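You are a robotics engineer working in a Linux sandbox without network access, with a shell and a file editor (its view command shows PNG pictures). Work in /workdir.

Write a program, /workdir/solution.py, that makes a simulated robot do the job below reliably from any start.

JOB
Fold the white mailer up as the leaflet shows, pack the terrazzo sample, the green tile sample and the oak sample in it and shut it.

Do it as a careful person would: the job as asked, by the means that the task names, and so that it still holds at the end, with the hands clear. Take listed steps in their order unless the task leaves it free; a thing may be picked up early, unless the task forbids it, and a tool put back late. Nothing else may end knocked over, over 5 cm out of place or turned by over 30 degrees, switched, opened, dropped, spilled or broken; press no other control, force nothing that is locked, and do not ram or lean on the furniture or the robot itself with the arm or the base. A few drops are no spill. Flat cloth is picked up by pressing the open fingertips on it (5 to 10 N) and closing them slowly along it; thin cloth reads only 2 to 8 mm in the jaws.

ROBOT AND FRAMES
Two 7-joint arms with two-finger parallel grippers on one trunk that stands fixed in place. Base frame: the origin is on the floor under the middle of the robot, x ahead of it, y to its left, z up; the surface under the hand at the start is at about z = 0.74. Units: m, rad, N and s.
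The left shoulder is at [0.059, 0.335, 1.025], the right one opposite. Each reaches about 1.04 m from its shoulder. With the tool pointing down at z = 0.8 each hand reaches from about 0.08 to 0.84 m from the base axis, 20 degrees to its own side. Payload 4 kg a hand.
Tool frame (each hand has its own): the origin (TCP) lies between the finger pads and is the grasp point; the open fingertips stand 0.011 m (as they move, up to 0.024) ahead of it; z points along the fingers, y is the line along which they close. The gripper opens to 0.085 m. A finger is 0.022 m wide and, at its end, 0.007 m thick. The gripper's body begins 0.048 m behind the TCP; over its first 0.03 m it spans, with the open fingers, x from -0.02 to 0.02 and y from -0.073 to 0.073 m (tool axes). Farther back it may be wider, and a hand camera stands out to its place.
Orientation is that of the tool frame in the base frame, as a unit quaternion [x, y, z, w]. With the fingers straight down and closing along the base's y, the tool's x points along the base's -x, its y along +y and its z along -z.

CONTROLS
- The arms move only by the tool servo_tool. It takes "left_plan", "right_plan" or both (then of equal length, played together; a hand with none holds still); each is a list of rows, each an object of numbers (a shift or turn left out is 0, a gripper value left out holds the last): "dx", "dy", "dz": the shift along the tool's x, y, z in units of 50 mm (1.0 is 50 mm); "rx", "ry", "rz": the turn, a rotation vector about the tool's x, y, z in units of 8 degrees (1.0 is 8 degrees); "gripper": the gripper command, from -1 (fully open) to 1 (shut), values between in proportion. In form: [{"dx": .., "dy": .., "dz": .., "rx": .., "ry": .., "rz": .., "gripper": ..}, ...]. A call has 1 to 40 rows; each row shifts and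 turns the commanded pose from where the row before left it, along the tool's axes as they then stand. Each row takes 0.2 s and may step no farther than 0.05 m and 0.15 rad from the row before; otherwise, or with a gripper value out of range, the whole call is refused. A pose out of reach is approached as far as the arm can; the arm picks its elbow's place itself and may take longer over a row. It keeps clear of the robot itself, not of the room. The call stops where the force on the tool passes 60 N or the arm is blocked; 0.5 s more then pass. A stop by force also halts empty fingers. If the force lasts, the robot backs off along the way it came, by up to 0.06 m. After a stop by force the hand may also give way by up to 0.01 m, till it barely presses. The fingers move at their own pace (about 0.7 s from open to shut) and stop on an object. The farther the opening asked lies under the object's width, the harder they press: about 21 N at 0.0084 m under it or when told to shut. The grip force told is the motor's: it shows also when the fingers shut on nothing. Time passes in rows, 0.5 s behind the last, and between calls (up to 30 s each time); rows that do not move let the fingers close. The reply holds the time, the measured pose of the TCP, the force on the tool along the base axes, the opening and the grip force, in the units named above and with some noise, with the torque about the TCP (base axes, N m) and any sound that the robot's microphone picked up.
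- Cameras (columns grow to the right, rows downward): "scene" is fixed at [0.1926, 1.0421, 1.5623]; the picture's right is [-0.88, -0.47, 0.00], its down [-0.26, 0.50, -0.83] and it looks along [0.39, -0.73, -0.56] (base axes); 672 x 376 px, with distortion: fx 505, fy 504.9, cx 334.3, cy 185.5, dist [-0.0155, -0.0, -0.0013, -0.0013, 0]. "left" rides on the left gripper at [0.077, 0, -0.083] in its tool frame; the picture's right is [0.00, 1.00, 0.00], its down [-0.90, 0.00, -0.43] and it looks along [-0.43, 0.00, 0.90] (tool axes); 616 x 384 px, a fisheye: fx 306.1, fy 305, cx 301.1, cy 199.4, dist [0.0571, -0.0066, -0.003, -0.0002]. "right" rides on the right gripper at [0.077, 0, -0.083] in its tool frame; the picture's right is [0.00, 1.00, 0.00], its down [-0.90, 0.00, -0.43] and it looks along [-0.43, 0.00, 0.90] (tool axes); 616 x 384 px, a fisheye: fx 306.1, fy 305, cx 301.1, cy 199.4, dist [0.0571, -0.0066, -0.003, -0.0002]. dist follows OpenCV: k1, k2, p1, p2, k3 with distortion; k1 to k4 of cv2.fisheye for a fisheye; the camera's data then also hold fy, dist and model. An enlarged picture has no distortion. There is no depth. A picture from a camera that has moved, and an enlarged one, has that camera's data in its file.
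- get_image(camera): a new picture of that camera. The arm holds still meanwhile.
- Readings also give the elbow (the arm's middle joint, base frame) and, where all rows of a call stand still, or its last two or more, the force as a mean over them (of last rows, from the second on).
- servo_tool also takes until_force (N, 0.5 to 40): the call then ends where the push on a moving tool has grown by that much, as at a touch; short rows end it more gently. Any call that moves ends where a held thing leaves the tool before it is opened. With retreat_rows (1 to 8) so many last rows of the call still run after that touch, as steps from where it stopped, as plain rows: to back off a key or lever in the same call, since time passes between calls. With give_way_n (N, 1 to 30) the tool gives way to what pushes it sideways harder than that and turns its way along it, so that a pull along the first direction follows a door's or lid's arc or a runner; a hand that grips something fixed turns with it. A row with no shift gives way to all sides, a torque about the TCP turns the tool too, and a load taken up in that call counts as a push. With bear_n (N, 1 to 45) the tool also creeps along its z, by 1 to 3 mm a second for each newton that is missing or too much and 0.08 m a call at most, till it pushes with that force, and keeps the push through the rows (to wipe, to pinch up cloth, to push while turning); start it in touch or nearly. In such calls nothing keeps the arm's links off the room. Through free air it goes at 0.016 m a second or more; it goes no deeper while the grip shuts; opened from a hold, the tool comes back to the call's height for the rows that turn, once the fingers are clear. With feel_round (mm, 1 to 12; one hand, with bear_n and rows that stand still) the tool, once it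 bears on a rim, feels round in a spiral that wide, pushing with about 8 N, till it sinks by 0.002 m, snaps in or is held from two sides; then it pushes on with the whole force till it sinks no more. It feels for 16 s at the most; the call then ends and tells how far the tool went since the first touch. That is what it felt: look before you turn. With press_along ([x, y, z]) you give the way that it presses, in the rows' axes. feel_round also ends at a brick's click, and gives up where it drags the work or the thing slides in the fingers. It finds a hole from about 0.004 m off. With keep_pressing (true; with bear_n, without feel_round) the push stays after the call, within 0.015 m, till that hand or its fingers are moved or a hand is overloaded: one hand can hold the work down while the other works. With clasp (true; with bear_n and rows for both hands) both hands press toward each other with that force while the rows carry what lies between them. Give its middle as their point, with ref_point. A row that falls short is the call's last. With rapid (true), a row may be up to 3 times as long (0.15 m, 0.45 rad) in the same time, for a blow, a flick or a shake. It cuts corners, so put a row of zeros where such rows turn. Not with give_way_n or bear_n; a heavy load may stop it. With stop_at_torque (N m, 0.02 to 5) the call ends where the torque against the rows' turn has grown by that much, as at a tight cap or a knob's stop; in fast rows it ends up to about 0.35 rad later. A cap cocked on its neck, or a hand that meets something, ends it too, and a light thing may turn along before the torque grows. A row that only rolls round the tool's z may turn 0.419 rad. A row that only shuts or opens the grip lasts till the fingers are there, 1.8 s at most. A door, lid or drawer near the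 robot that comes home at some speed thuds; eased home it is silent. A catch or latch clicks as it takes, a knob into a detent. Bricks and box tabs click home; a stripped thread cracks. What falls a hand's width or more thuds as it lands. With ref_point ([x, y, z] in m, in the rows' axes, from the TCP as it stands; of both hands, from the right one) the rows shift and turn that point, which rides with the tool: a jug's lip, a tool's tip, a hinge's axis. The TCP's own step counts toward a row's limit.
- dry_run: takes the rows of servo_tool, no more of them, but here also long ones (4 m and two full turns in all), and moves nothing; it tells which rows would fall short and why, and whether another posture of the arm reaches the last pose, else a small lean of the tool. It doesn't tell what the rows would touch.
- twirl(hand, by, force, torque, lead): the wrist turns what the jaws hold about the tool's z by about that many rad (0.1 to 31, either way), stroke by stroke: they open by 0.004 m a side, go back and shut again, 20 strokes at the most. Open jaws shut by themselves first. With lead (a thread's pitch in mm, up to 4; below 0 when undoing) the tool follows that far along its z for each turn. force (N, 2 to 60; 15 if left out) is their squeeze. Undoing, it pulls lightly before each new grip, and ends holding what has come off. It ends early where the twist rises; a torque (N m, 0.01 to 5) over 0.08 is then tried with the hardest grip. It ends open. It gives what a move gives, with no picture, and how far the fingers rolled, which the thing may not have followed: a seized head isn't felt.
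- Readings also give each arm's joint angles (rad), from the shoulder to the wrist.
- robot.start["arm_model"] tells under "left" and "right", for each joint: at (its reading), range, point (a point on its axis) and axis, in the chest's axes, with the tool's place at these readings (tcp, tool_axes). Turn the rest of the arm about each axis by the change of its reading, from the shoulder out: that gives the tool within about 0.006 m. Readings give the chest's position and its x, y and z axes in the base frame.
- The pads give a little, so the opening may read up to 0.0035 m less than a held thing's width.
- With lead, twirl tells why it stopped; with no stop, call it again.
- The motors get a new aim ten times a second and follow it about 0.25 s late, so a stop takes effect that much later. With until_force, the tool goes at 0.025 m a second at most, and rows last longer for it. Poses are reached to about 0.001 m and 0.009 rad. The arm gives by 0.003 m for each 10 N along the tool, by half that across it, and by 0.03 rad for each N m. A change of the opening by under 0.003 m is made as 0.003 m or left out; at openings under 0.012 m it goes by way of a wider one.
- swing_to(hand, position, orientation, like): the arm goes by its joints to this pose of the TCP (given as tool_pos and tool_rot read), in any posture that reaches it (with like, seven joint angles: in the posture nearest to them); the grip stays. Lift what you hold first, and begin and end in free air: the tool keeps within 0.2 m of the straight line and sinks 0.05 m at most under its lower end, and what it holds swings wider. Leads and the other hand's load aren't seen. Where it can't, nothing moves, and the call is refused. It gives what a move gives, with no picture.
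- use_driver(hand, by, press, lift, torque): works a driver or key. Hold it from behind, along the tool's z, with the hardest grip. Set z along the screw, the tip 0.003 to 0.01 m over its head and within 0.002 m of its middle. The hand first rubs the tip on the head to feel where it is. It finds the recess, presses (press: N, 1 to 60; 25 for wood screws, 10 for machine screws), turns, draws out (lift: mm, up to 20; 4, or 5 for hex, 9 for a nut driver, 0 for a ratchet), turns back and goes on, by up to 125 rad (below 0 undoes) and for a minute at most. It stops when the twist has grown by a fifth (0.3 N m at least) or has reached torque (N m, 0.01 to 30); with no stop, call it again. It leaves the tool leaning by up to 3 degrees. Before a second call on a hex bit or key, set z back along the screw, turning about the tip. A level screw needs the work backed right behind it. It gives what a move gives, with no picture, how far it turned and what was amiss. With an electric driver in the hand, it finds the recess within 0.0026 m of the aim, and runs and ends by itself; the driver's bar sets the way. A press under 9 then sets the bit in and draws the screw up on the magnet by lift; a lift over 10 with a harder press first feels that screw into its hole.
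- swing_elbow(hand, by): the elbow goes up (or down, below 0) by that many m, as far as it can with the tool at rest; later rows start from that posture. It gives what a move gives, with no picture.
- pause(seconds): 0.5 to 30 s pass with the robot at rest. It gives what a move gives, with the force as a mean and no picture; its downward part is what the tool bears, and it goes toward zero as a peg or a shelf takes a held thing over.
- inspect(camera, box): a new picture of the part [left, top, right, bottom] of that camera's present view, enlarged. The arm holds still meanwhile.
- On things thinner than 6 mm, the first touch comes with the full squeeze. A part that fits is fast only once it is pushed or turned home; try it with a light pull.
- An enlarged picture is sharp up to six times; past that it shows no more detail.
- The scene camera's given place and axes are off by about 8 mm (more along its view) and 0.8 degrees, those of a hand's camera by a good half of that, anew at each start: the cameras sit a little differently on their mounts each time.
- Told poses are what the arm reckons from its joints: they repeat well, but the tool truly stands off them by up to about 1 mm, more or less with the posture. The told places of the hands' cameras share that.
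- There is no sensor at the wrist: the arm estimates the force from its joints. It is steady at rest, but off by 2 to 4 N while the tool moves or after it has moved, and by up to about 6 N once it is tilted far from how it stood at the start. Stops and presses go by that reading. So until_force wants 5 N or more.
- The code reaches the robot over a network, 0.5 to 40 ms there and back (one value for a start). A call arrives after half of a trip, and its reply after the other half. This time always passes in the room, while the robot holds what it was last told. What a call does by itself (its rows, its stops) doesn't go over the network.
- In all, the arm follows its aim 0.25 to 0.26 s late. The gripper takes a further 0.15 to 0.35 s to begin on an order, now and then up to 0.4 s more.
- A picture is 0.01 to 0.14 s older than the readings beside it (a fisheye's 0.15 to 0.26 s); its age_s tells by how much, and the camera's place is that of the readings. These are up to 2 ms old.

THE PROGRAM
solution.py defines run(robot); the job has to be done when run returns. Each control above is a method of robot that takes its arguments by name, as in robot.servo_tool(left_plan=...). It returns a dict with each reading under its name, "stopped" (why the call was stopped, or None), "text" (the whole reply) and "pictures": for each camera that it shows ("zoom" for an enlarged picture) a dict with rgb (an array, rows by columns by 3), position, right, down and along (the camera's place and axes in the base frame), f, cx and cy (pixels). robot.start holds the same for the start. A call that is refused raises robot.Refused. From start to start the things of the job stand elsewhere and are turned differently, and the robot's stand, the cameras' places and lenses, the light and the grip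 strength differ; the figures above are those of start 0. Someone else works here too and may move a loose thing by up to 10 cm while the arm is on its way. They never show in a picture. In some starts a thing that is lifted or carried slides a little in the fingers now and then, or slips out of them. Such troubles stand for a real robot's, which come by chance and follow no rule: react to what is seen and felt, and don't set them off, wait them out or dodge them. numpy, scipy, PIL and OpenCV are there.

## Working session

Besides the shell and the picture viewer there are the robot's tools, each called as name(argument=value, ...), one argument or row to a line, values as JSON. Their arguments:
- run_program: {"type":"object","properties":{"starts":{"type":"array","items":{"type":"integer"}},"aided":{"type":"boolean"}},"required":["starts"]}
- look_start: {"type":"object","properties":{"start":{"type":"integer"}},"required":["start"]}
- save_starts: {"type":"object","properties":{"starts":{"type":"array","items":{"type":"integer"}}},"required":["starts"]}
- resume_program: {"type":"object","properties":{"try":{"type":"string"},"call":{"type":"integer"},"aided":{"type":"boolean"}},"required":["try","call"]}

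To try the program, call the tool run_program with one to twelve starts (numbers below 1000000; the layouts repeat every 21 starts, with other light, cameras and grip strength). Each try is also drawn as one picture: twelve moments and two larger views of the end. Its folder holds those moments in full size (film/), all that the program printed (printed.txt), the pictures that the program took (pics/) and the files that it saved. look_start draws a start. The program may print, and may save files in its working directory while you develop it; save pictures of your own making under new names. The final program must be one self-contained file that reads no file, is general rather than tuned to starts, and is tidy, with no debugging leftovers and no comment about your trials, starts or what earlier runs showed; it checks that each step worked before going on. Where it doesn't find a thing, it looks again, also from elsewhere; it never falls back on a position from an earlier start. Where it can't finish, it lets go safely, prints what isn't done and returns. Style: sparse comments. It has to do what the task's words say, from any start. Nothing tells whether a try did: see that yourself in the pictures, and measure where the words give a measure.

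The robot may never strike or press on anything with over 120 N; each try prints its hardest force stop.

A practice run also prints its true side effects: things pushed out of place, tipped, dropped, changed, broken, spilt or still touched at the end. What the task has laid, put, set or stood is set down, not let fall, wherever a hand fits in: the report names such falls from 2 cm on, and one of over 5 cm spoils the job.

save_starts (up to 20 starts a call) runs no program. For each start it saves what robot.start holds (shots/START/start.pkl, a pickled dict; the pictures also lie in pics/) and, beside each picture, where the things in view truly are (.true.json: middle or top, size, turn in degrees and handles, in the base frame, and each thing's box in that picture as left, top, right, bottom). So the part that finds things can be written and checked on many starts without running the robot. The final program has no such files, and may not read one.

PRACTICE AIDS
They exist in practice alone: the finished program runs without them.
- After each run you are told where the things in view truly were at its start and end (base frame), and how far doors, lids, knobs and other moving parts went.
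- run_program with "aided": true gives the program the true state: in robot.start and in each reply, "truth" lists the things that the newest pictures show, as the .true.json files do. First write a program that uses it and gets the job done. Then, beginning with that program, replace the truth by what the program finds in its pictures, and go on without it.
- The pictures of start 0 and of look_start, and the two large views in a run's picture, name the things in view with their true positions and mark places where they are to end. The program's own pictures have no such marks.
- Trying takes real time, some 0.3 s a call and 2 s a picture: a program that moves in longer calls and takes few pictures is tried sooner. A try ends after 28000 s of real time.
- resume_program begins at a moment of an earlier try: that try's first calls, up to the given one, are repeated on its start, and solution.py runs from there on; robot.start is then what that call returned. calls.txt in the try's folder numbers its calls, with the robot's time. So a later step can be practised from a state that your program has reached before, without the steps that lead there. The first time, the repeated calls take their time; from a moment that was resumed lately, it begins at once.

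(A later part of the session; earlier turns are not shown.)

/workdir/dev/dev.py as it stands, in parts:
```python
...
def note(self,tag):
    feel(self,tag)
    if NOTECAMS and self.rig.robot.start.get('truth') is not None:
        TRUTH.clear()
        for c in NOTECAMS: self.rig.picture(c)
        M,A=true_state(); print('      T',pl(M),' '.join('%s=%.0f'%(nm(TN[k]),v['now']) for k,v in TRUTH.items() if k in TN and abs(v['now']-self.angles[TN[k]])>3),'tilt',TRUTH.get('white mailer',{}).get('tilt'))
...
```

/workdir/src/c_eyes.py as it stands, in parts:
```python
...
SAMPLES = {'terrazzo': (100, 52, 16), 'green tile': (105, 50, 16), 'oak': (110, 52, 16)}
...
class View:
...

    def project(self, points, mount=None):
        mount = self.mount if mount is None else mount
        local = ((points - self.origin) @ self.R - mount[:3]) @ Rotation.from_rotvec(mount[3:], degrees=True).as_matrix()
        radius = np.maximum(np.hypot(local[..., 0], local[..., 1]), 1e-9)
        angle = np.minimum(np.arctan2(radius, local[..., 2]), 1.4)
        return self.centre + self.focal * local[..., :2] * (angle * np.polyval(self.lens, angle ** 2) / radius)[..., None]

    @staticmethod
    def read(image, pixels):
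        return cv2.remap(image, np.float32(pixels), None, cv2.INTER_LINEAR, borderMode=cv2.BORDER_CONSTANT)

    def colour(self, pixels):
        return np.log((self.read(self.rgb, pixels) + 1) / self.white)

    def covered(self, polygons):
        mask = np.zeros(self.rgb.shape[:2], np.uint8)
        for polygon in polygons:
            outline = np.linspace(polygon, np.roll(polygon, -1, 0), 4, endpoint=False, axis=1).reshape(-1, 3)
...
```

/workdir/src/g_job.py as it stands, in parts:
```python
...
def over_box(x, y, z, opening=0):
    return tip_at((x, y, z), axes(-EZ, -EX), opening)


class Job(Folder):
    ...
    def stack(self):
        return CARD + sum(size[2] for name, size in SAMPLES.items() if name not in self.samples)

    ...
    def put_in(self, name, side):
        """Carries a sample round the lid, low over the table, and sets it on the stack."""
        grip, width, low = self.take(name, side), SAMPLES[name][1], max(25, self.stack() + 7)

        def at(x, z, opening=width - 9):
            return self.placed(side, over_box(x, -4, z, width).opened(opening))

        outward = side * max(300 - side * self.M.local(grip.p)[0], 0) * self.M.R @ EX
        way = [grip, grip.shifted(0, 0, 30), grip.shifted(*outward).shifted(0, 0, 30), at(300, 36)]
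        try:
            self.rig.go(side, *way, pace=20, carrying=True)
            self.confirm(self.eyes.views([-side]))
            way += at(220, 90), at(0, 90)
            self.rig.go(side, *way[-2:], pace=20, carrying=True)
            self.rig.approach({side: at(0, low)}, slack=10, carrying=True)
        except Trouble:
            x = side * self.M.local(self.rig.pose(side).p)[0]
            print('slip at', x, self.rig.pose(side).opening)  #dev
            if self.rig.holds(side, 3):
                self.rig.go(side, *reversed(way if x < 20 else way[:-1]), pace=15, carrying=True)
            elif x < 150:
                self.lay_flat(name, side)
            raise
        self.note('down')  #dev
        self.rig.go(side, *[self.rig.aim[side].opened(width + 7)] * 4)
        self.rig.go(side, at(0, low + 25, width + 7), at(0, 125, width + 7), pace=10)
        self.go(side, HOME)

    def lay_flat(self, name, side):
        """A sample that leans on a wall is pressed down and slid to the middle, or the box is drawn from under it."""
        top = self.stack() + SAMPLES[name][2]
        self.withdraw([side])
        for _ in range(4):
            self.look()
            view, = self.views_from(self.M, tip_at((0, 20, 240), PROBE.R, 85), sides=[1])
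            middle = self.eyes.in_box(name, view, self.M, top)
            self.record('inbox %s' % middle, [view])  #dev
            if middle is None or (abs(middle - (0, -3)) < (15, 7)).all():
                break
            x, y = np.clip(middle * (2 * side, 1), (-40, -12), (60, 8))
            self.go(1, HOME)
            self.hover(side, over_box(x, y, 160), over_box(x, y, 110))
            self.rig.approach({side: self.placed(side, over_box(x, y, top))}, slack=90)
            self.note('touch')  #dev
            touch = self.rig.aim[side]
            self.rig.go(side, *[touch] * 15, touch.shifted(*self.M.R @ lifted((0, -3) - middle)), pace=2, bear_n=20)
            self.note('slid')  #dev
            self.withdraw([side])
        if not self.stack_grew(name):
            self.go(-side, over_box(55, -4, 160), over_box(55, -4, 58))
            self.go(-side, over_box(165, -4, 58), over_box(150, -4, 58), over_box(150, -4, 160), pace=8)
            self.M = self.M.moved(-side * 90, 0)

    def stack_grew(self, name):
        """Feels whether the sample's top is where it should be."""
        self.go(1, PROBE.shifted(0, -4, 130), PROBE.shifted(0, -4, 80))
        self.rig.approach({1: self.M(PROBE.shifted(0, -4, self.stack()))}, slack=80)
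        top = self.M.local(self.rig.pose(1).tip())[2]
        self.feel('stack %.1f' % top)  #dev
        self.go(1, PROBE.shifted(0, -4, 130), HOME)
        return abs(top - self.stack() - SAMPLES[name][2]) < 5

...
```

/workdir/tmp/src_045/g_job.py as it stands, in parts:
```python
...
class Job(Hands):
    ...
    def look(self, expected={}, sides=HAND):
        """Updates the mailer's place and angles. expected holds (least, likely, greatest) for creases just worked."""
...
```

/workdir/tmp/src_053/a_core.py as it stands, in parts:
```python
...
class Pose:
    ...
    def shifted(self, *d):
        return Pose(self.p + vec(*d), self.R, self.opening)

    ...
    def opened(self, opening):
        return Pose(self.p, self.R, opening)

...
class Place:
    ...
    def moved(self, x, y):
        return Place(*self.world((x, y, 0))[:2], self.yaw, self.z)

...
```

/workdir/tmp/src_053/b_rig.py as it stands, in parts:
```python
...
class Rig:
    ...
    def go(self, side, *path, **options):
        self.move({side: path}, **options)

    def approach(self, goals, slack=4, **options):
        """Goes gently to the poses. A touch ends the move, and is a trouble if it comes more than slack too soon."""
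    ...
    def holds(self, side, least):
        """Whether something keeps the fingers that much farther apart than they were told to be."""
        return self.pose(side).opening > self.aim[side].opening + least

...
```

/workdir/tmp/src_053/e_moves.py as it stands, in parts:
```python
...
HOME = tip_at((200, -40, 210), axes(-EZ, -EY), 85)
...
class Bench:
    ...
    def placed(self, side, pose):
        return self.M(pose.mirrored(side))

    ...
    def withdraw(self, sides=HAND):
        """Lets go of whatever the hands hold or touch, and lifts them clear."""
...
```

```bash
cd /workdir; ls runs | tail -3; sed -n 1,80p dev/chk.py
```

```text
059_start29
060_start29
061_start29
# offline clearance + reach checker
import sys, pickle, glob, numpy as np, cv2
src=''.join(open(f).read()+'\n' for f in sorted(glob.glob('/workdir/src/*.py')))
exec(src)
np.set_printoptions(precision=1,suppress=True,linewidth=200)
AM=pickle.load(open('/workdir/shots/0/start.pkl','rb'))['arm_model']
def fk(h,q):
    m=AM[h]; R=np.eye(3); t=vec(0,0,1025); P=[];W=[]
    for a,p,w,x in zip(m['at'],m['point'],m['axis'],q):
        p=vec(*p)*1000; P.append(R@p+t); W.append(R@unit(w)); Q=turn(w,np.degrees(x-a)); t=t+R@(p-Q@p); R=R@Q
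    return R@vec(*m['tcp'])*1000+t,R@np.array(m['tool_axes']).T,np.array(P),np.array(W)
def ik(h,pose,q):
    m=AM[h]; lo,hi=np.array(m['range']).T; q=np.array(q,float); q0=np.array(m['at'])
    for it in range(300):
        p,R,P,W=fk(h,q); e=np.r_[(pose.p-p)/300,Rotation.from_matrix(pose.R@R.T).as_rotvec()]
        J=np.r_[np.cross(W,p-P).T/300,W.T]; Ji=J.T@np.linalg.inv(J@J.T+1e-3*np.eye(6))
        pref=-.03*(q-q0)*np.array([0,0,1,0,0,0,0])-1.0*(np.maximum(q-(hi-.2),0)+np.minimum(q-(lo+.2),0))*np.array([1,1,1,0,1,1,1])
        d=Ji@e+(np.eye(7)-np.linalg.pinv(J)@J)@pref*(it<200); d*=min(1,.15/max(abs(d).max(),1e-9))
        q=np.clip(q+d,lo,hi)
        if np.linalg.norm(e)<1e-3 and abs(d).max()<2e-3: break
    return q,np.linalg.norm(e)*300
def boxpts(c,half,R=np.eye(3),d=3):
    g=[np.linspace(-h,h,max(2,int(2*h/d)+1)) for h in half]; X=np.stack(np.meshgrid(*g),-1).reshape(-1,3)
    X=X[(np.abs(np.abs(X)-half)<1e-6).any(1)]; return X@R.T+c
def link(a,b,r,hx):
    a=vec(0,*a);b=vec(0,*b); return boxpts((a+b)/2,vec(hx,r,np.linalg.norm(b-a)/2+r*.6),axes(b-a,EX))
_c={}
def gripper(w):
    w=round(w)
    if w in _c: return _c[w]
    z=reach(w); h=w/2; P={}
    a=np.arcsin((h-5.5)/57.2); kn=(np.interp(w,[0,25,51,85],[57,61,63,65]),np.interp(w,[0,25,51,85],[-68,-74,-82,-93]))
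    for s in (1,-1):
        P['pad%+d'%s]=boxpts(vec(0,s*(h+3.2),z-18.7),vec(11,3.2,18.7),d=1.6)
        P['bk%+d'%s]=boxpts(vec(0,s*(h+9.7),z-24),vec(7.5,3.2,17.5),d=2)
        m=lambda y,zz:(s*y,zz)
        P['knk%+d'%s]=np.r_[link(m(h+8,z-45),m(h+24,z-52),6,14),link(m(h+24,z-52),m(*kn),6,8),link(m(h+7.7,z-46),m(13.2,-83),6,18),link(m(*kn),m(30,-90),6,6)]
    t=np.linspace(0,6.28,50); cyl=lambda r,z0,z1:np.concatenate([np.c_[r*np.cos(t),r*np.sin(t),t*0+zz] for zz in np.arange(z0,z1+1,6)])
    P['body']=np.r_[boxpts(vec(0,0,-76),vec(12,17,27)),boxpts(vec(0,0,-88),vec(12,43,15)),cyl(37.5,-165,-103),cyl(46,-340,-165)]
    P['box']=boxpts(vec(-45,0,-107),vec(12,17,21))
    P['cam']=np.r_[boxpts(vec(83,0,-100),vec(14,14,14),turn(EY,-25.5)),boxpts(vec(55,0,-115),vec(20,8,5),turn(EY,-25.5)),boxpts(vec(60,0,-156),vec(21,45,20),d=5)]
    _c[w]=P; return P
def slab(P,poly):
    poly=np.array(poly,float); a=poly; b=np.roll(poly,-1,0); e=b-a
    q=P[:,None,:2]-a; t=np.clip((q*e).sum(2)/(e*e).sum(1),0,1); d=np.linalg.norm(q-t[...,None]*e,axis=2).min(1)
    cr=e[:,0]*q[...,1]-e[:,1]*q[...,0]; ins=(cr>=0).all(1)|(cr<=0).all(1); d=np.where(ins,-d,d); dz=np.abs(P[:,2]-1.5)-1.5
    return np.where((d<0)&(dz<0),np.maximum(d,dz),np.hypot(np.maximum(d,0),np.maximum(dz,0)))
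from scipy.spatial import cKDTree
Q={h:AM[h]['at'] for h in AM}
def nm(n): return n if isinstance(n,str) else n[0].replace(' ','')+'RL'[n[1]<0]
def check(tag,angles,poses,M=Place(530,0,-90,740),lim=6,extra={}):
    F=fold(angles); out=[]; cl={}
    for s,pose in poses.items():
        h=HAND[s]; q,e=ik(h,M(pose),Q[h]); Q[h]=q; _,_,P,_=fk(h,q)
        out.append('%s[j4 %d j6 %d j7 %d%s]'%(h[0],*np.degrees(q[[3,5,6]]),' MISS %d'%e if e>1 else ''))
        G={k:v@pose.R.T+pose.p for k,v in gripper(pose.opening).items()}
        arm=np.concatenate([np.linspace(P[i],P[j],12) for i,j in((3,5),(1,3))]); cl[s]=(np.concatenate(list(G.values())),M.local(arm))
        for k,v in G.items():
            if v[:,2].min()<lim: out.append('%s/table %.0f'%(k,v[:,2].min()))
            for n,(R,t) in F.items():
                L=(v-t)@R
                if abs(R[2,2])>.999 and abs(t[2])<.1 and k[:3]!='pad' or np.abs(L[:,2]-1.5).min()>=lim+2: continue
                L=L[np.abs(L[:,2]-1.5)<lim+2]; d=slab(L,PANELS[n][3]).min()
                if d<lim: out.append('%s/%s %.1f'%(k,nm(n),d))
            for n,(c,half) in extra.items():
                d=np.abs(v-c)-half; d=np.where((d<0).all(1),d.max(1),np.linalg.norm(np.maximum(d,0),axis=1)).min()
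                if d<lim: out.append('%s/%s %.1f'%(k,n,d))
    if len(cl)==2:
        d=cKDTree(cl[1][0]).query(cl[-1][0])[0].min(); d2=min(cKDTree(cl[s][1]).query(cl[-s][0])[0].min()-46 for s in cl)
        out.append('hands %.0f arm %.0f'%(d,d2))
    print(tag,' '.join(out))
```

```bash
cd /workdir; python3 - <<'E'
p='src/g_job.py'; s=open(p).read()
a=s.index('    def lay_flat'); b=s.index('    def stack_grew')
new='''    def lay_flat(self, name, side):
        """A sample that leans on a wall from inside is laid down. If it leans from outside, the box is drawn away."""
        width, low = SAMPLES[name][1], max(25, self.stack() + 4)

        def at(x, z, opening=width - 9):
            return self.placed(side, over_box(x, -2, z, width).opened(opening))

        self.withdraw([side])
        self.look()
        self.rig.go(side, at(60, 160, 69), at(60, 105, 69))
        self.rig.approach({side: at(60, 48, 69)}, slack=60)
        self.rig.go(side, *[self.rig.aim[side].opened(width - 9)] * 6)
        self.note('regrip')  #dev
        if self.rig.holds(side, 3):
            self.rig.go(side, at(56, 52), at(-8, 52), at(-4, 44), at(8, max(low, 33)), at(14, low), pace=4)
            self.note('laid')  #dev
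        self.lift_out(side, width)
        if not self.stack_grew(name):
            self.go(-side, over_box(55, -4, 160), over_box(55, -4, 58))
            self.go(-side, over_box(165, -4, 58), over_box(150, -4, 58), over_box(150, -4, 160), pace=8)
            self.M = self.M.moved(-side * 90, 0)

    def lift_out(self, side, width):
        free = self.rig.aim[side].opened(width + 7)
        self.rig.go(side, *[free] * 4)
        self.rig.go(side, free.shifted(0, 0, 100), pace=10)
        self.go(side, HOME)

'''
s=s[:a]+new+s[b:]
old=s[s.index("        self.rig.go(side, *[self.rig.aim[side].opened(width + 7)] * 4)"):s.index('    def lay_flat')]
s=s.replace(old,"        self.lift_out(side, width)\n\n")
open(p,'w').write(s)
p='src/c_eyes.py'; s=open(p).read()
s=s[:s.index("\n    @staticmethod\n    def in_box")]
open(p,'w').write(s)
E
sed -n '/def put_in/,/def lay_flat/p' src/g_job.py; tail -5 src/c_eyes.py; grep -o 'tL=[0-9]*' runs/055_start29/log.txt | tr '\n' ' '; dev/b x2.py 357 055_start29
```

```text
    def put_in(self, name, side):
        """Carries a sample round the lid, low over the table, and sets it on the stack."""
        grip, width, low = self.take(name, side), SAMPLES[name][1], max(25, self.stack() + 7)

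        def at(x, z, opening=width - 9):
            return self.placed(side, over_box(x, -4, z, width).opened(opening))

        outward = side * max(300 - side * self.M.local(grip.p)[0], 0) * self.M.R @ EX
        way = [grip, grip.shifted(0, 0, 30), grip.shifted(*outward).shifted(0, 0, 30), at(300, 36)]
        try:
            self.rig.go(side, *way, pace=20, carrying=True)
            self.confirm(self.eyes.views([-side]))
            way += at(220, 90), at(0, 90)
            self.rig.go(side, *way[-2:], pace=20, carrying=True)
            self.rig.approach({side: at(0, low)}, slack=10, carrying=True)
        except Trouble:
            x = side * self.M.local(self.rig.pose(side).p)[0]
            print('slip at', x, self.rig.pose(side).opening)  #dev
            if self.rig.holds(side, 3):
                self.rig.go(side, *reversed(way if x < 20 else way[:-1]), pace=15, carrying=True)
            elif x < 150:
                self.lay_flat(name, side)
            raise
        self.note('down')  #dev
        self.lift_out(side, width)

    def lay_flat(self, name, side):
            _, place = search(evidence, outline, range(0, 180, 9), 3)
            score, place = search(evidence, outline, place.yaw + np.arange(-6, 7, 1.5), 3)
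            print('   sample', name, round(float(score), 2), place.x, place.y, place.yaw)  #dev
            if score > .62:
                return place
tL=5 tL=9 tL=89 
```

resume_program(
  try="055_start29",
  call=357,
  aided=true,
)

```text
start 29: the program ran to its end; ended at 1072 s after 210 calls; force stops 0; side effects: none; picture: runs/062_start29/film.png
truly, at the start (base frame, m): white mailer middle [0.545, 0.001, 0.741], turned -82.0 degrees; terrazzo sample middle [0.824, -0.17, 0.748], turned 51.0 degrees; white mailer inside top [0.549, 0.001, 0.743], turned -82.0 degrees; green tile sample middle [0.622, -0.301, 0.748], turned 170.0 degrees; oak sample middle [0.793, 0.312, 0.748], turned 171.0 degrees; white mailer left wall top middle [0.521, 0.165, 0.741], turned to -0.0 degrees (shut 90.0, open 0.0); white mailer left outer wall middle [0.526, 0.127, 0.741], turned to -0.0 degrees (shut 90.0, open 0.0); white mailer left inner wall middle [0.516, 0.201, 0.741], turned to -0.0 degrees (shut 90.0, open 0.0); white mailer left front ear middle [0.445, 0.1, 0.741], turned to -0.0 degrees (shut 90.0, open 0.0); white mailer left back ear middle [0.612, 0.124, 0.741], turned to 0.0 degrees (shut 90.0, open 0.0); white mailer front wall middle [0.46, -0.012, 0.741], turned to -0.0 degrees (shut 90.0, open 0.0); white mailer back wall middle [0.63, 0.013, 0.741], turned to -0.0 degrees (shut 90.0, open 0.0); white mailer left lid wing middle [0.697, 0.132, 0.741], turned to 0.0 degrees (shut 90.0, open 0.0); white mailer right front ear middle [0.478, -0.123, 0.741], turned to -0.0 degrees (shut 90.0, open 0.0); white mailer lid middle [0.714, 0.026, 0.741], turned to -0.0 degrees (shut 90.0, open 0.0); white mailer right outer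 wall middle [0.564, -0.126, 0.741], turned to -0.0 degrees (shut 90.0, open 0.0)
truly, at the end (base frame, m): white mailer middle [0.517, -0.014, 0.741], turned -88.0 degrees; terrazzo sample middle [0.514, -0.027, 0.751], turned 91.0 degrees; green tile sample middle [0.512, -0.013, 0.767], turned 93.0 degrees; oak sample middle [0.516, -0.023, 0.783], turned 92.0 degrees; white mailer left lid wing middle [0.583, 0.096, 0.857], turned to 0.0 degrees (shut 90.0, open 0.0); white mailer right lid wing middle [0.59, -0.119, 0.857], turned to 1.3 degrees (shut 90.0, open 0.0); white mailer left wall top middle [0.513, 0.076, 0.81], turned to 90.7 degrees (shut 90.0, open 0.0); white mailer right wall top middle [0.52, -0.104, 0.81], turned to 93.2 degrees (shut 90.0, open 0.0); white mailer left outer wall middle [0.513, 0.08, 0.776], turned to 89.6 degrees (shut 90.0, open 0.0); white mailer right outer wall middle [0.52, -0.107, 0.776], turned to 89.6 degrees (shut 90.0, open 0.0); white mailer left inner wall middle [0.513, 0.072, 0.777], turned to 88.7 degrees (shut 90.0, open 0.0); white mailer right inner wall middle [0.52, -0.1, 0.776], turned to 86.2 degrees (shut 90.0, open 0.0); white mailer left back ear middle [0.542, 0.077, 0.775], turned to 89.4 degrees (shut 90.0, open 0.0); white mailer right back ear middle [0.549, -0.103, 0.775], turned to 89.4 degrees (shut 90.0, open 0.0); white mailer tuck flap middle [0.616, -0.01, 0.933], turned to 0.3 degrees (shut 90.0, open 0.0); white mailer lid middle [0.587, -0.011, 0.857], turned to -20.1 degrees (shut 90.0, open 0.0)
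truly, parts that move: white mailer left wall top turns from 90 (shut) to 0 (open) degrees: -0 at the start, -0 to 91 on the way, 90.7 at the end; white mailer left outer wall turns from 90 (shut) to 0 (open) degrees: -0 at the start, -0 to 89.6 on the way, 89.6 at the end; white mailer left inner wall turns from 90 (shut) to 0 (open) degrees: -0 at the start, -0 to 88.7 on the way, 88.7 at the end; white mailer left front ear turns from 90 (shut) to 0 (open) degrees: -0 at the start, -0 to 89.4 on the way, 89.4 at the end; white mailer left back ear turns from 90 (shut) to 0 (open) degrees: 0 at the start, 0 to 89.4 on the way, 89.4 at the end; white mailer front wall turns from 90 (shut) to 0 (open) degrees: -0 at the start, -0 to 89.4 on the way, 89.3 at the end; white mailer back wall turns from 90 (shut) to 0 (open) degrees: -0 at the start, -0 to 89.1 on the way, 89.1 at the end; white mailer left lid wing turns from 90 (shut) to 0 (open) degrees: 0 at the start, 0 to 0 on the way, 0 at the end
```

```bash
cd /workdir; dev/p | cut -c1-150 | head -60
```

```text
DROPPED at 62
slip at 32.941065093493116 43.7
 WHERE (509.2 -7.4 -88.2) t [57.5 -3. 47. ] yaw -180 tilt 52; g [401.2 141.3 8. ] yaw -104 tilt 0; o [-315.3 229.8 8. ] yaw -101 tilt 0;
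#392 811s regrip | r [60.4 -2.7 48.5] o52 F[-1 0 1] | l [-200.3 -40.6 210.7] o85 F[0 -2 0]
#394 817s laid | r [12.1 -2. 29.3] o52 F[-2 -3 7] | l [-200.3 -40.7 210.7] o85 F[0 -2 0]
 !! call 400 row 15 (right hand): touch
#400 831s stack 19.2 | r [0.1 -5.3 19.2] o0 F[-2 0 0] | l [-200.3 -40.6 210.7] o85 F[1 -2 0]
 WHERE (512.6 -7.0 -87.8) t [12.9 -3.1 11. ] yaw 179 tilt 0; g [402.4 135.3 8. ] yaw -104 tilt 0; o [-313.6 228.4 8. ] yaw -101 tilt 0;
Backing off: dropped.
 !! call 423 row 16 (right hand): touch
#423 859s stack 19.0 | r [-0.2 -3.4 19. ] o0 F[-1 -2 1] | l [-200.4 -40.1 209.3] o85 F[0 -1 1]
 WHERE (512.6 -7.0 -87.8) t [12.9 -3.1 11. ] yaw 179 tilt 0; g [402.4 135.3 8. ] yaw -104 tilt 0; o [-313.6 228.4 8. ] yaw -101 tilt 0;
DROPPED at 75
slip at 47.89459267296253 41.099999999999994
 WHERE (512.6 -7.0 -87.8) t [12.9 -3.1 11. ] yaw 179 tilt 0; g [61.9 -4.9 60. ] yaw 180 tilt 42; o [-313.6 228.4 8. ] yaw -101 tilt 0;
#462 916s regrip | r [60.6 -1.9 48.4] o50 F[-1 -2 1] | l [-199.7 -40.4 210.1] o85 F[0 -1 0]
#464 922s laid | r [11.5 -1.9 28.8] o50 F[-4 -2 4] | l [-199.7 -40.5 210.1] o85 F[0 -1 0]
 !! call 470 row 13 (right hand): touch
#470 935s stack 35.0 | r [-1.1 -3.8 35. ] o0 F[-1 1 0] | l [-199.6 -40.7 210.2] o85 F[1 -2 1]
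 WHERE (515.3 -12.0 -87.8) t [13.9 -3.9 11. ] yaw 179 tilt 0; g [11.9 -2.8 27. ] yaw 179 tilt 0; o [-318.7 225.8 8. ] yaw -101 tilt 0;
Backing off: dropped.
 !! call 493 row 13 (right hand): touch
#493 962s stack 35.1 | r [0.5 -3.4 35.1] o0 F[-1 -1 1] | l [-201. -40.8 210.1] o85 F[0 -2 0]
 WHERE (515.3 -12.0 -87.8) t [13.9 -3.9 11. ] yaw 179 tilt 0; g [11.9 -2.8 27. ] yaw 179 tilt 0; o [-318.7 225.8 8. ] yaw -101 tilt 0;
DROPPED at 45
slip at 16.397254991334634 43.3
 WHERE (515.4 -12.0 -87.8) t [13.9 -3.9 11. ] yaw 179 tilt 0; g [11.9 -2.9 27. ] yaw 179 tilt 0; o [-36.8 7. 62. ] yaw 177 tilt 20;
#532 1025s regrip | r [201.2 -40.3 209. ] o85 F[-1 -1 0] | l [-60.6 -0.9 48.5] o52 F[-1 -2 4]
#534 1031s laid | r [201.2 -40.3 209. ] o85 F[-1 -1 1] | l [-14.4 -0.9 39.2] o51 F[1 -2 3]
 !! call 540 row 9 (right hand): touch
#540 1043s stack 51.0 | r [0.7 -5.2 51. ] o0 F[0 -3 3] | l [-200.3 -39.2 210.5] o85 F[0 0 1]
 WHERE (516.6 -14.0 -87.8) t [12.9 -3.1 11. ] yaw 179 tilt 0; g [-1.2 -4.6 27. ] yaw -179 tilt 0; o [9. -1. 43.] yaw 180 tilt 0;
Backing off: dropped.
 !! call 563 row 9 (right hand): touch
#563 1069s stack 51.1 | r [-0.5 -4.6 51.1] o0 F[-1 -1 1] | l [-200.4 -40. 210. ] o85 F[-2 -1 1]
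 WHERE (516.6 -14.0 -87.8) t [12.9 -3.1 11. ] yaw 179 tilt 0; g [-1.2 -4.6 27. ] yaw -179 tilt 0; o [9. -0.9 43. ] yaw 180 tilt 0;
```

```bash
cd /workdir; cp -r src tmp/src_062; dev/b x0.py 0
```

```text
(no output)
```

run_program(
  starts=[36,37,38,39,40,41],
)

```text
start 36: the program ran to its end; ended at 1070 s after 485 calls; force stops 0; side effects: none; picture: runs/063_start36/film.png
truly, at the start (base frame, m): white mailer middle [0.589, -0.058, 0.741], turned -86.0 degrees; terrazzo sample middle [0.727, -0.3, 0.748], turned 0.0 degrees; white mailer inside top [0.593, -0.058, 0.743], turned -86.0 degrees; green tile sample middle [0.643, -0.443, 0.748], turned 20.0 degrees; oak sample middle [0.72, 0.284, 0.748], turned 125.0 degrees; white mailer right inner wall middle [0.603, -0.261, 0.741], turned to -0.0 degrees (shut 90.0, open 0.0); white mailer right wall top middle [0.6, -0.224, 0.741], turned to -0.0 degrees (shut 90.0, open 0.0); white mailer left front ear middle [0.497, 0.048, 0.741], turned to -0.0 degrees (shut 90.0, open 0.0); white mailer right front ear middle [0.512, -0.176, 0.741], turned to -0.0 degrees (shut 90.0, open 0.0); white mailer right outer wall middle [0.598, -0.186, 0.741], turned to -0.0 degrees (shut 90.0, open 0.0); white mailer left wall top middle [0.578, 0.107, 0.741], turned to -0.0 degrees (shut 90.0, open 0.0); white mailer left outer wall middle [0.58, 0.07, 0.741], turned to -0.0 degrees (shut 90.0, open 0.0); white mailer left inner wall middle [0.575, 0.144, 0.741], turned to -0.0 degrees (shut 90.0, open 0.0); white mailer front wall middle [0.504, -0.064, 0.741], turned to 0.0 degrees (shut 90.0, open 0.0); white mailer right back ear middle [0.681, -0.165, 0.741], turned to 0.0 degrees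 (shut 90.0, open 0.0); white mailer left back ear middle [0.666, 0.06, 0.741], turned to 0.0 degrees (shut 90.0, open 0.0)
truly, at the end (base frame, m): white mailer left wall top middle [0.522, 0.073, 0.81], turned to 93.0 degrees (shut 90.0, open 0.0); white mailer right wall top middle [0.525, -0.107, 0.81], turned to 93.0 degrees (shut 90.0, open 0.0); white mailer left outer wall middle [0.522, 0.077, 0.776], turned to 89.6 degrees (shut 90.0, open 0.0); white mailer right outer wall middle [0.525, -0.11, 0.776], turned to 89.6 degrees (shut 90.0, open 0.0); white mailer left lid wing middle [0.524, 0.066, 0.783], turned to 88.1 degrees (shut 90.0, open 0.0); white mailer right lid wing middle [0.527, -0.099, 0.783], turned to 88.1 degrees (shut 90.0, open 0.0); white mailer left inner wall middle [0.522, 0.07, 0.777], turned to 87.4 degrees (shut 90.0, open 0.0); white mailer right inner wall middle [0.525, -0.104, 0.777], turned to 87.4 degrees (shut 90.0, open 0.0); white mailer lid middle [0.524, -0.017, 0.808], turned to 91.5 degrees (shut 90.0, open 0.0); white mailer front wall middle [0.472, -0.018, 0.776], turned to 89.3 degrees (shut 90.0, open 0.0); white mailer tuck flap middle [0.475, -0.018, 0.775], turned to 88.1 degrees (shut 90.0, open 0.0); white mailer back wall middle [0.574, -0.016, 0.776], turned to 91.1 degrees (shut 90.0, open 0.0)
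truly, parts that move: white mailer right inner wall turns from 90 (shut) to 0 (open) degrees: -0 at the start, -0 to 124.9 on the way, 87.4 at the end; white mailer right wall top turns from 90 (shut) to 0 (open) degrees: -0 at the start, -0.3 to 93.9 on the way, 93 at the end; white mailer left front ear turns from 90 (shut) to 0 (open) degrees: -0 at the start, -27.9 to 145.6 on the way, 89.5 at the end; white mailer right front ear turns from 90 (shut) to 0 (open) degrees: -0 at the start, -27.9 to 144.3 on the way, 89.5 at the end; white mailer right outer wall turns from 90 (shut) to 0 (open) degrees: -0 at the start, -0 to 90.4 on the way, 89.6 at the end; white mailer left wall top turns from 90 (shut) to 0 (open) degrees: -0 at the start, -0.5 to 93.5 on the way, 93 at the end; white mailer left outer wall turns from 90 (shut) to 0 (open) degrees: -0 at the start, -1 to 90.5 on the way, 89.6 at the end; white mailer left inner wall turns from 90 (shut) to 0 (open) degrees: -0 at the start, -0 to 126.6 on the way, 87.4 at the end

start 37: the program ran to its end; ended at 1223 s after 580 calls; force stops 0; side effects: none; picture: runs/063_start37/film.png
truly, at the start (base frame, m): white mailer middle [0.577, -0.092, 0.741], turned -64.0 degrees; terrazzo sample middle [0.842, -0.259, 0.748], turned 172.0 degrees; white mailer inside top [0.58, -0.09, 0.743], turned -64.0 degrees; green tile sample middle [0.686, -0.385, 0.748], turned -25.0 degrees; oak sample middle [0.692, 0.175, 0.748], turned 147.0 degrees; white mailer right front ear middle [0.549, -0.23, 0.741], turned to -0.0 degrees (shut 90.0, open 0.0); white mailer right inner wall middle [0.664, -0.275, 0.741], turned to -0.0 degrees (shut 90.0, open 0.0); white mailer right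 wall top middle [0.648, -0.241, 0.741], turned to -0.0 degrees (shut 90.0, open 0.0); white mailer right outer wall middle [0.632, -0.207, 0.741], turned to -0.0 degrees (shut 90.0, open 0.0); white mailer left inner wall middle [0.489, 0.091, 0.741], turned to -0.0 degrees (shut 90.0, open 0.0); white mailer left wall top middle [0.505, 0.058, 0.741], turned to -0.0 degrees (shut 90.0, open 0.0); white mailer front wall middle [0.499, -0.129, 0.741], turned to 0.0 degrees (shut 90.0, open 0.0); white mailer left outer wall middle [0.522, 0.024, 0.741], turned to -0.0 degrees (shut 90.0, open 0.0); white mailer left front ear middle [0.452, -0.026, 0.741], turned to -0.0 degrees (shut 90.0, open 0.0); white mailer right back ear middle [0.701, -0.157, 0.741], turned to 0.0 degrees (shut 90.0, open 0.0); white mailer left back ear middle [0.604, 0.046, 0.741], turned to 0.0 degrees (shut 90.0, open 0.0)
truly, at the end (base frame, m): white mailer right wall top middle [0.528, -0.105, 0.811], turned to 88.2 degrees (shut 90.0, open 0.0); white mailer left wall top middle [0.515, 0.075, 0.81], turned to 93.1 degrees (shut 90.0, open 0.0); white mailer right outer wall middle [0.528, -0.109, 0.776], turned to 89.6 degrees (shut 90.0, open 0.0); white mailer right lid wing middle [0.529, -0.098, 0.783], turned to 88.5 degrees (shut 90.0, open 0.0); white mailer left outer wall middle [0.515, 0.078, 0.776], turned to 89.6 degrees (shut 90.0, open 0.0); white mailer left lid wing middle [0.518, 0.067, 0.783], turned to 88.1 degrees (shut 90.0, open 0.0); white mailer right inner wall middle [0.528, -0.102, 0.777], turned to 91.8 degrees (shut 90.0, open 0.0); white mailer left inner wall middle [0.515, 0.071, 0.777], turned to 87.3 degrees (shut 90.0, open 0.0); white mailer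 lid middle [0.522, -0.015, 0.808], turned to 91.5 degrees (shut 90.0, open 0.0); white mailer front wall middle [0.47, -0.019, 0.776], turned to 89.3 degrees (shut 90.0, open 0.0); white mailer tuck flap middle [0.473, -0.019, 0.775], turned to 88.1 degrees (shut 90.0, open 0.0); white mailer back wall middle [0.572, -0.012, 0.776], turned to 91.1 degrees (shut 90.0, open 0.0)
truly, parts that move: white mailer right front ear turns from 90 (shut) to 0 (open) degrees: -0 at the start, -25.8 to 146.6 on the way, 89.5 at the end; white mailer right inner wall turns from 90 (shut) to 0 (open) degrees: -0 at the start, -0 to 123.6 on the way, 91.8 at the end; white mailer right wall top turns from 90 (shut) to 0 (open) degrees: -0 at the start, -0.3 to 88.6 on the way, 88.2 at the end; white mailer right outer wall turns from 90 (shut) to 0 (open) degrees: -0 at the start, -0 to 90.4 on the way, 89.6 at the end; white mailer left inner wall turns from 90 (shut) to 0 (open) degrees: -0 at the start, -0 to 126.7 on the way, 87.3 at the end; white mailer left wall top turns from 90 (shut) to 0 (open) degrees: -0 at the start, -0.5 to 93.4 on the way, 93.1 at the end; white mailer front wall turns from 90 (shut) to 0 (open) degrees: 0 at the start, 0 to 145.9 on the way, 89.3 at the end; white mailer left outer wall turns from 90 (shut) to 0 (open) degrees: -0 at the start, -1.3 to 90.5 on the way, 89.6 at the end

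start 38: the program ran to its end; ended at 1200 s after 532 calls; force stops 0; side effects: none; picture: runs/063_start38/film.png
truly, at the start (base frame, m): white mailer middle [0.572, 0.117, 0.741], turned -163.0 degrees; terrazzo sample middle [0.756, -0.201, 0.748], turned 123.0 degrees; white mailer inside top [0.573, 0.114, 0.743], turned -163.0 degrees; green tile sample middle [0.75, -0.349, 0.748], turned 41.0 degrees; oak sample middle [0.603, 0.417, 0.748], turned 113.0 degrees; white mailer front wall middle [0.546, 0.199, 0.741], turned to 0.0 degrees (shut 90.0, open 0.0); white mailer right front ear middle [0.439, 0.164, 0.741], turned to -0.0 degrees (shut 90.0, open 0.0); white mailer right outer wall middle [0.45, 0.079, 0.741], turned to -0.0 degrees (shut 90.0, open 0.0); white mailer left front ear middle [0.654, 0.232, 0.741], turned to -0.0 degrees (shut 90.0, open 0.0); white mailer right wall top middle [0.414, 0.068, 0.741], turned to -0.0 degrees (shut 90.0, open 0.0); white mailer back wall middle [0.598, 0.035, 0.741], turned to -0.0 degrees (shut 90.0, open 0.0); white mailer right inner wall middle [0.379, 0.057, 0.741], turned to -0.0 degrees (shut 90.0, open 0.0); white mailer left outer wall middle [0.694, 0.156, 0.741], turned to -0.0 degrees (shut 90.0, open 0.0); white mailer right back ear middle [0.49, 0.003, 0.741], turned to 0.0 degrees (shut 90.0, open 0.0); white mailer right lid wing middle [0.521, -0.077, 0.741], turned to 0.0 degrees (shut 90.0, open 0.0); white mailer left wall top middle [0.73, 0.167, 0.741], turned to -0.0 degrees (shut 90.0, open 0.0)
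truly, at the end (base frame, m): white mailer right wall top middle [0.492, -0.101, 0.81], turned to 93.0 degrees (shut 90.0, open 0.0); white mailer left wall top middle [0.505, 0.079, 0.81], turned to 93.0 degrees (shut 90.0, open 0.0); white mailer right outer wall middle [0.491, -0.104, 0.776], turned to 89.6 degrees (shut 90.0, open 0.0); white mailer left outer wall middle [0.505, 0.082, 0.776], turned to 89.6 degrees (shut 90.0, open 0.0); white mailer right lid wing middle [0.494, -0.094, 0.783], turned to 88.1 degrees (shut 90.0, open 0.0); white mailer left lid wing middle [0.507, 0.071, 0.783], turned to 88.1 degrees (shut 90.0, open 0.0); white mailer right inner wall middle [0.492, -0.098, 0.777], turned to 87.4 degrees (shut 90.0, open 0.0); white mailer left inner wall middle [0.505, 0.076, 0.777], turned to 87.4 degrees (shut 90.0, open 0.0); white mailer lid middle [0.499, -0.011, 0.808], turned to 91.5 degrees (shut 90.0, open 0.0); white mailer front wall middle [0.447, -0.007, 0.776], turned to 89.3 degrees (shut 90.0, open 0.0); white mailer tuck flap middle [0.45, -0.007, 0.775], turned to 88.1 degrees (shut 90.0, open 0.0); white mailer back wall middle [0.549, -0.015, 0.776], turned to 91.1 degrees (shut 90.0, open 0.0)
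truly, parts that move: white mailer front wall turns from 90 (shut) to 0 (open) degrees: 0 at the start, 0 to 147.1 on the way, 89.3 at the end; white mailer right front ear turns from 90 (shut) to 0 (open) degrees: -0 at the start, -27.9 to 145.4 on the way, 89.5 at the end; white mailer right outer wall turns from 90 (shut) to 0 (open) degrees: -0 at the start, -0 to 90.4 on the way, 89.6 at the end; white mailer left front ear turns from 90 (shut) to 0 (open) degrees: -0 at the start, -27.9 to 143.7 on the way, 89.5 at the end; white mailer right wall top turns from 90 (shut) to 0 (open) degrees: -0 at the start, -0.4 to 93.5 on the way, 93 at the end; white mailer back wall turns from 90 (shut) to 0 (open) degrees: -0 at the start, -0 to 99.6 on the way, 91.1 at the end; white mailer right inner wall turns from 90 (shut) to 0 (open) degrees: -0 at the start, -0 to 125.6 on the way, 87.4 at the end; white mailer left outer wall turns from 90 (shut) to 0 (open) degrees: -0 at the start, -1.8 to 90.4 on the way, 89.6 at the end

start 39: the program ran to its end; ended at 1126 s after 496 calls; force stops 0; side effects: none; picture: runs/063_start39/film.png
truly, at the start (base frame, m): white mailer middle [0.558, -0.177, 0.741], turned -99.0 degrees; terrazzo sample middle [0.632, -0.394, 0.748], turned -86.0 degrees; white mailer inside top [0.562, -0.178, 0.743], turned -99.0 degrees; green tile sample middle [0.802, -0.42, 0.748], turned 72.0 degrees; oak sample middle [0.747, 0.196, 0.748], turned -57.0 degrees; white mailer left inner wall middle [0.591, 0.023, 0.741], turned to -0.0 degrees (shut 90.0, open 0.0); white mailer left wall top middle [0.585, -0.014, 0.741], turned to -0.0 degrees (shut 90.0, open 0.0); white mailer left outer wall middle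 [0.578, -0.051, 0.741], turned to -0.0 degrees (shut 90.0, open 0.0); white mailer left front ear middle [0.493, -0.053, 0.741], turned to -0.0 degrees (shut 90.0, open 0.0); white mailer right inner wall middle [0.525, -0.378, 0.741], turned to -0.0 degrees (shut 90.0, open 0.0); white mailer right wall top middle [0.531, -0.341, 0.741], turned to -0.0 degrees (shut 90.0, open 0.0); white mailer left back ear middle [0.659, -0.08, 0.741], turned to 0.0 degrees (shut 90.0, open 0.0); white mailer right outer wall middle [0.537, -0.304, 0.741], turned to -0.0 degrees (shut 90.0, open 0.0); white mailer right front ear middle [0.456, -0.275, 0.741], turned to -0.0 degrees (shut 90.0, open 0.0); white mailer right back ear middle [0.623, -0.302, 0.741], turned to 0.0 degrees (shut 90.0, open 0.0); white mailer front wall middle [0.473, -0.164, 0.741], turned to 0.0 degrees (shut 90.0, open 0.0)
truly, at the end (base frame, m): white mailer right wall top middle [0.488, -0.106, 0.81], turned to 93.3 degrees (shut 90.0, open 0.0); white mailer left wall top middle [0.491, 0.075, 0.81], turned to 93.1 degrees (shut 90.0, open 0.0); white mailer right outer wall middle [0.488, -0.109, 0.776], turned to 89.6 degrees (shut 90.0, open 0.0); white mailer right lid wing middle [0.49, -0.098, 0.783], turned to 88.1 degrees (shut 90.0, open 0.0); white mailer left outer wall middle [0.491, 0.078, 0.776], turned to 89.6 degrees (shut 90.0, open 0.0); white mailer left lid wing middle [0.493, 0.067, 0.783], turned to 88.1 degrees (shut 90.0, open 0.0); white mailer right inner wall middle [0.488, -0.102, 0.776], turned to 87.1 degrees (shut 90.0, open 0.0); white mailer left inner wall middle [0.491, 0.072, 0.777], turned to 87.3 degrees (shut 90.0, open 0.0); white mailer lid middle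 [0.49, -0.015, 0.808], turned to 91.5 degrees (shut 90.0, open 0.0); white mailer front wall middle [0.438, -0.015, 0.776], turned to 89.3 degrees (shut 90.0, open 0.0); white mailer tuck flap middle [0.441, -0.015, 0.775], turned to 88.1 degrees (shut 90.0, open 0.0); white mailer back wall middle [0.541, -0.016, 0.776], turned to 91.1 degrees (shut 90.0, open 0.0)
truly, parts that move: white mailer left inner wall turns from 90 (shut) to 0 (open) degrees: -0 at the start, -0 to 126.7 on the way, 87.3 at the end; white mailer left wall top turns from 90 (shut) to 0 (open) degrees: -0 at the start, -0.5 to 93.5 on the way, 93.1 at the end; white mailer left outer wall turns from 90 (shut) to 0 (open) degrees: -0 at the start, -2.9 to 90.5 on the way, 89.6 at the end; white mailer left front ear turns from 90 (shut) to 0 (open) degrees: -0 at the start, -39 to 147.5 on the way, 89.5 at the end; white mailer right inner wall turns from 90 (shut) to 0 (open) degrees: -0 at the start, -0 to 124.3 on the way, 87.1 at the end; white mailer right wall top turns from 90 (shut) to 0 (open) degrees: -0 at the start, -0.3 to 94.8 on the way, 93.3 at the end; white mailer left back ear turns from 90 (shut) to 0 (open) degrees: 0 at the start, -13.7 to 143.8 on the way, 89.5 at the end; white mailer right outer wall turns from 90 (shut) to 0 (open) degrees: -0 at the start, -0 to 90.4 on the way, 89.6 at the end

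start 40: the program ran to its end; ended at 1133 s after 554 calls; force stops 4, the hardest at 65 N; side effects: none; picture: runs/063_start40/film.png
truly, at the start (base frame, m): white mailer middle [0.571, 0.101, 0.741], turned -123.0 degrees; terrazzo sample middle [0.824, -0.232, 0.748], turned -70.0 degrees; white mailer inside top [0.574, 0.099, 0.743], turned -123.0 degrees; green tile sample middle [0.621, -0.255, 0.748], turned -88.0 degrees; oak sample middle [0.591, 0.39, 0.748], turned 69.0 degrees; white mailer left front ear middle [0.56, 0.242, 0.741], turned to -0.0 degrees (shut 90.0, open 0.0); white mailer front wall middle [0.499, 0.148, 0.741], turned to 0.0 degrees (shut 90.0, open 0.0); white mailer left outer wall middle [0.64, 0.209, 0.741], turned to -0.0 degrees (shut 90.0, open 0.0); white mailer left wall top middle [0.66, 0.241, 0.741], turned to -0.0 degrees (shut 90.0, open 0.0); white mailer right front ear middle [0.439, 0.052, 0.741], turned to -0.0 degrees (shut 90.0, open 0.0); white mailer left inner wall middle [0.68, 0.272, 0.741], turned to -0.0 degrees (shut 90.0, open 0.0); white mailer left back ear middle [0.703, 0.15, 0.741], turned to 0.0 degrees (shut 90.0, open 0.0); white mailer back wall middle [0.643, 0.055, 0.741], turned to -0.0 degrees (shut 90.0, open 0.0); white mailer right outer wall middle [0.501, -0.006, 0.741], turned to -0.0 degrees (shut 90.0, open 0.0); white mailer right inner wall middle [0.461, -0.069, 0.741], turned to -0.0 degrees (shut 90.0, open 0.0); white mailer right wall top middle [0.481, -0.038, 0.741], turned to -0.0 degrees (shut 90.0, open 0.0)
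truly, at the end (base frame, m): white mailer middle [0.479, -0.032, 0.741], turned -85.0 degrees; terrazzo sample middle [0.736, -0.243, 0.748], turned -68.0 degrees; white mailer inside top [0.483, -0.031, 0.743], turned -85.0 degrees; green tile sample middle [0.65, -0.391, 0.748], turned -89.0 degrees; oak sample middle [0.591, 0.39, 0.748], turned 69.0 degrees; white mailer tuck flap middle [0.51, -0.029, 0.94], turned to -0.1 degrees (shut 90.0, open 0.0); white mailer right lid wing middle [0.532, -0.135, 0.859], turned to 1.2 degrees (shut 90.0, open 0.0); white mailer left lid wing middle [0.513, 0.079, 0.859], turned to 0.6 degrees (shut 90.0, open 0.0); white mailer lid middle [0.523, -0.028, 0.86], turned to 9.0 degrees (shut 90.0, open 0.0); white mailer right wall top middle [0.487, -0.122, 0.81], turned to 94.0 degrees (shut 90.0, open 0.0); white mailer right outer wall middle [0.488, -0.125, 0.776], turned to 89.6 degrees (shut 90.0, open 0.0); white mailer right inner wall middle [0.487, -0.118, 0.776], turned to 85.4 degrees (shut 90.0, open 0.0); white mailer left inner wall middle [0.462, 0.168, 0.76], turned to 16.0 degrees (shut 90.0, open 0.0); white mailer left back ear middle [0.5, 0.062, 0.774], turned to 85.4 degrees (shut 90.0, open 0.0); white mailer left front ear middle [0.44, 0.066, 0.774], turned to 61.4 degrees (shut 90.0, open 0.0); white mailer left wall top middle [0.465, 0.133, 0.748], turned to -0.1 degrees (shut 90.0, open 0.0)
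truly, parts that move: white mailer left front ear turns from 90 (shut) to 0 (open) degrees: -0 at the start, -27.9 to 145.8 on the way, 61.4 at the end; white mailer front wall turns from 90 (shut) to 0 (open) degrees: 0 at the start, 0 to 146.7 on the way, 90.6 at the end; white mailer left outer wall turns from 90 (shut) to 0 (open) degrees: -0 at the start, -2.2 to 35.7 on the way, 5.1 at the end; white mailer left wall top turns from 90 (shut) to 0 (open) degrees: -0 at the start, -5.4 to 10.7 on the way, -0.1 at the end; white mailer right front ear turns from 90 (shut) to 0 (open) degrees: -0 at the start, -27.9 to 147 on the way, 89.5 at the end; white mailer left inner wall turns from 90 (shut) to 0 (open) degrees: -0 at the start, -0 to 66.2 on the way, 16 at the end; white mailer left back ear turns from 90 (shut) to 0 (open) degrees: 0 at the start, -7.9 to 144.4 on the way, 85.4 at the end; white mailer back wall turns from 90 (shut) to 0 (open) degrees: -0 at the start, -0 to 93.5 on the way, 90.2 at the end

start 41: the program ran to its end; ended at 1342 s after 590 calls; force stops 0; side effects: none; picture: runs/063_start41/film.png
truly, at the start (base frame, m): white mailer middle [0.664, -0.043, 0.741], turned 131.0 degrees; terrazzo sample middle [0.818, -0.313, 0.748], turned -52.0 degrees; white mailer inside top [0.661, -0.045, 0.743], turned 131.0 degrees; green tile sample middle [0.578, -0.337, 0.748], turned 14.0 degrees; oak sample middle [0.751, 0.207, 0.748], turned 122.0 degrees; white mailer right inner wall middle [0.53, 0.11, 0.741], turned to -0.0 degrees (shut 90.0, open 0.0); white mailer right wall top middle [0.555, 0.082, 0.741], turned to -0.0 degrees (shut 90.0, open 0.0); white mailer right outer wall middle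 [0.579, 0.054, 0.741], turned to -0.0 degrees (shut 90.0, open 0.0); white mailer tuck flap middle [0.474, -0.208, 0.741], turned to -0.0 degrees (shut 90.0, open 0.0); white mailer right front ear middle [0.653, 0.098, 0.741], turned to -0.0 degrees (shut 90.0, open 0.0); white mailer left lid wing middle [0.606, -0.235, 0.741], turned to 0.0 degrees (shut 90.0, open 0.0); white mailer right back ear middle [0.526, -0.013, 0.741], turned to 0.0 degrees (shut 90.0, open 0.0); white mailer lid middle [0.535, -0.155, 0.741], turned to -0.0 degrees (shut 90.0, open 0.0); white mailer left back ear middle [0.674, -0.183, 0.741], turned to 0.0 degrees (shut 90.0, open 0.0); white mailer right lid wing middle [0.465, -0.073, 0.741], turned to 0.0 degrees (shut 90.0, open 0.0); white mailer front wall middle [0.728, 0.014, 0.741], turned to 0.0 degrees (shut 90.0, open 0.0)
truly, at the end (base frame, m): white mailer right wall top middle [0.513, -0.095, 0.81], turned to 93.4 degrees (shut 90.0, open 0.0); white mailer left wall top middle [0.514, 0.085, 0.81], turned to 93.2 degrees (shut 90.0, open 0.0); white mailer right outer wall middle [0.513, -0.099, 0.776], turned to 89.6 degrees (shut 90.0, open 0.0); white mailer left outer wall middle [0.514, 0.088, 0.776], turned to 89.6 degrees (shut 90.0, open 0.0); white mailer left lid wing middle [0.516, 0.078, 0.783], turned to 88.1 degrees (shut 90.0, open 0.0); white mailer right lid wing middle [0.515, -0.088, 0.783], turned to 88.4 degrees (shut 90.0, open 0.0); white mailer left inner wall middle [0.514, 0.082, 0.776], turned to 87.1 degrees (shut 90.0, open 0.0); white mailer right inner wall middle [0.513, -0.092, 0.776], turned to 86.7 degrees (shut 90.0, open 0.0); white mailer lid middle [0.514, -0.005, 0.808],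 turned to 91.5 degrees (shut 90.0, open 0.0); white mailer front wall middle [0.462, -0.005, 0.776], turned to 89.3 degrees (shut 90.0, open 0.0); white mailer tuck flap middle [0.465, -0.005, 0.775], turned to 88.1 degrees (shut 90.0, open 0.0); white mailer back wall middle [0.565, -0.006, 0.776], turned to 91.1 degrees (shut 90.0, open 0.0)
truly, parts that move: white mailer right inner wall turns from 90 (shut) to 0 (open) degrees: -0 at the start, -0 to 126.4 on the way, 86.7 at the end; white mailer right wall top turns from 90 (shut) to 0 (open) degrees: -0 at the start, -0.3 to 95 on the way, 93.4 at the end; white mailer right outer wall turns from 90 (shut) to 0 (open) degrees: -0 at the start, -0 to 90.4 on the way, 89.6 at the end; white mailer tuck flap turns from 90 (shut) to 0 (open) degrees: -0 at the start, -2.3 to 121 on the way, 88.1 at the end; white mailer right front ear turns from 90 (shut) to 0 (open) degrees: -0 at the start, -32.8 to 142.7 on the way, 89.5 at the end; white mailer left lid wing turns from 90 (shut) to 0 (open) degrees: 0 at the start, 0 to 92.5 on the way, 88.1 at the end; white mailer right back ear turns from 90 (shut) to 0 (open) degrees: 0 at the start, -1 to 144.3 on the way, 89.5 at the end; white mailer lid turns from 90 (shut) to 0 (open) degrees: -0 at the start, -40.8 to 91.5 on the way, 91.5 at the end
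```

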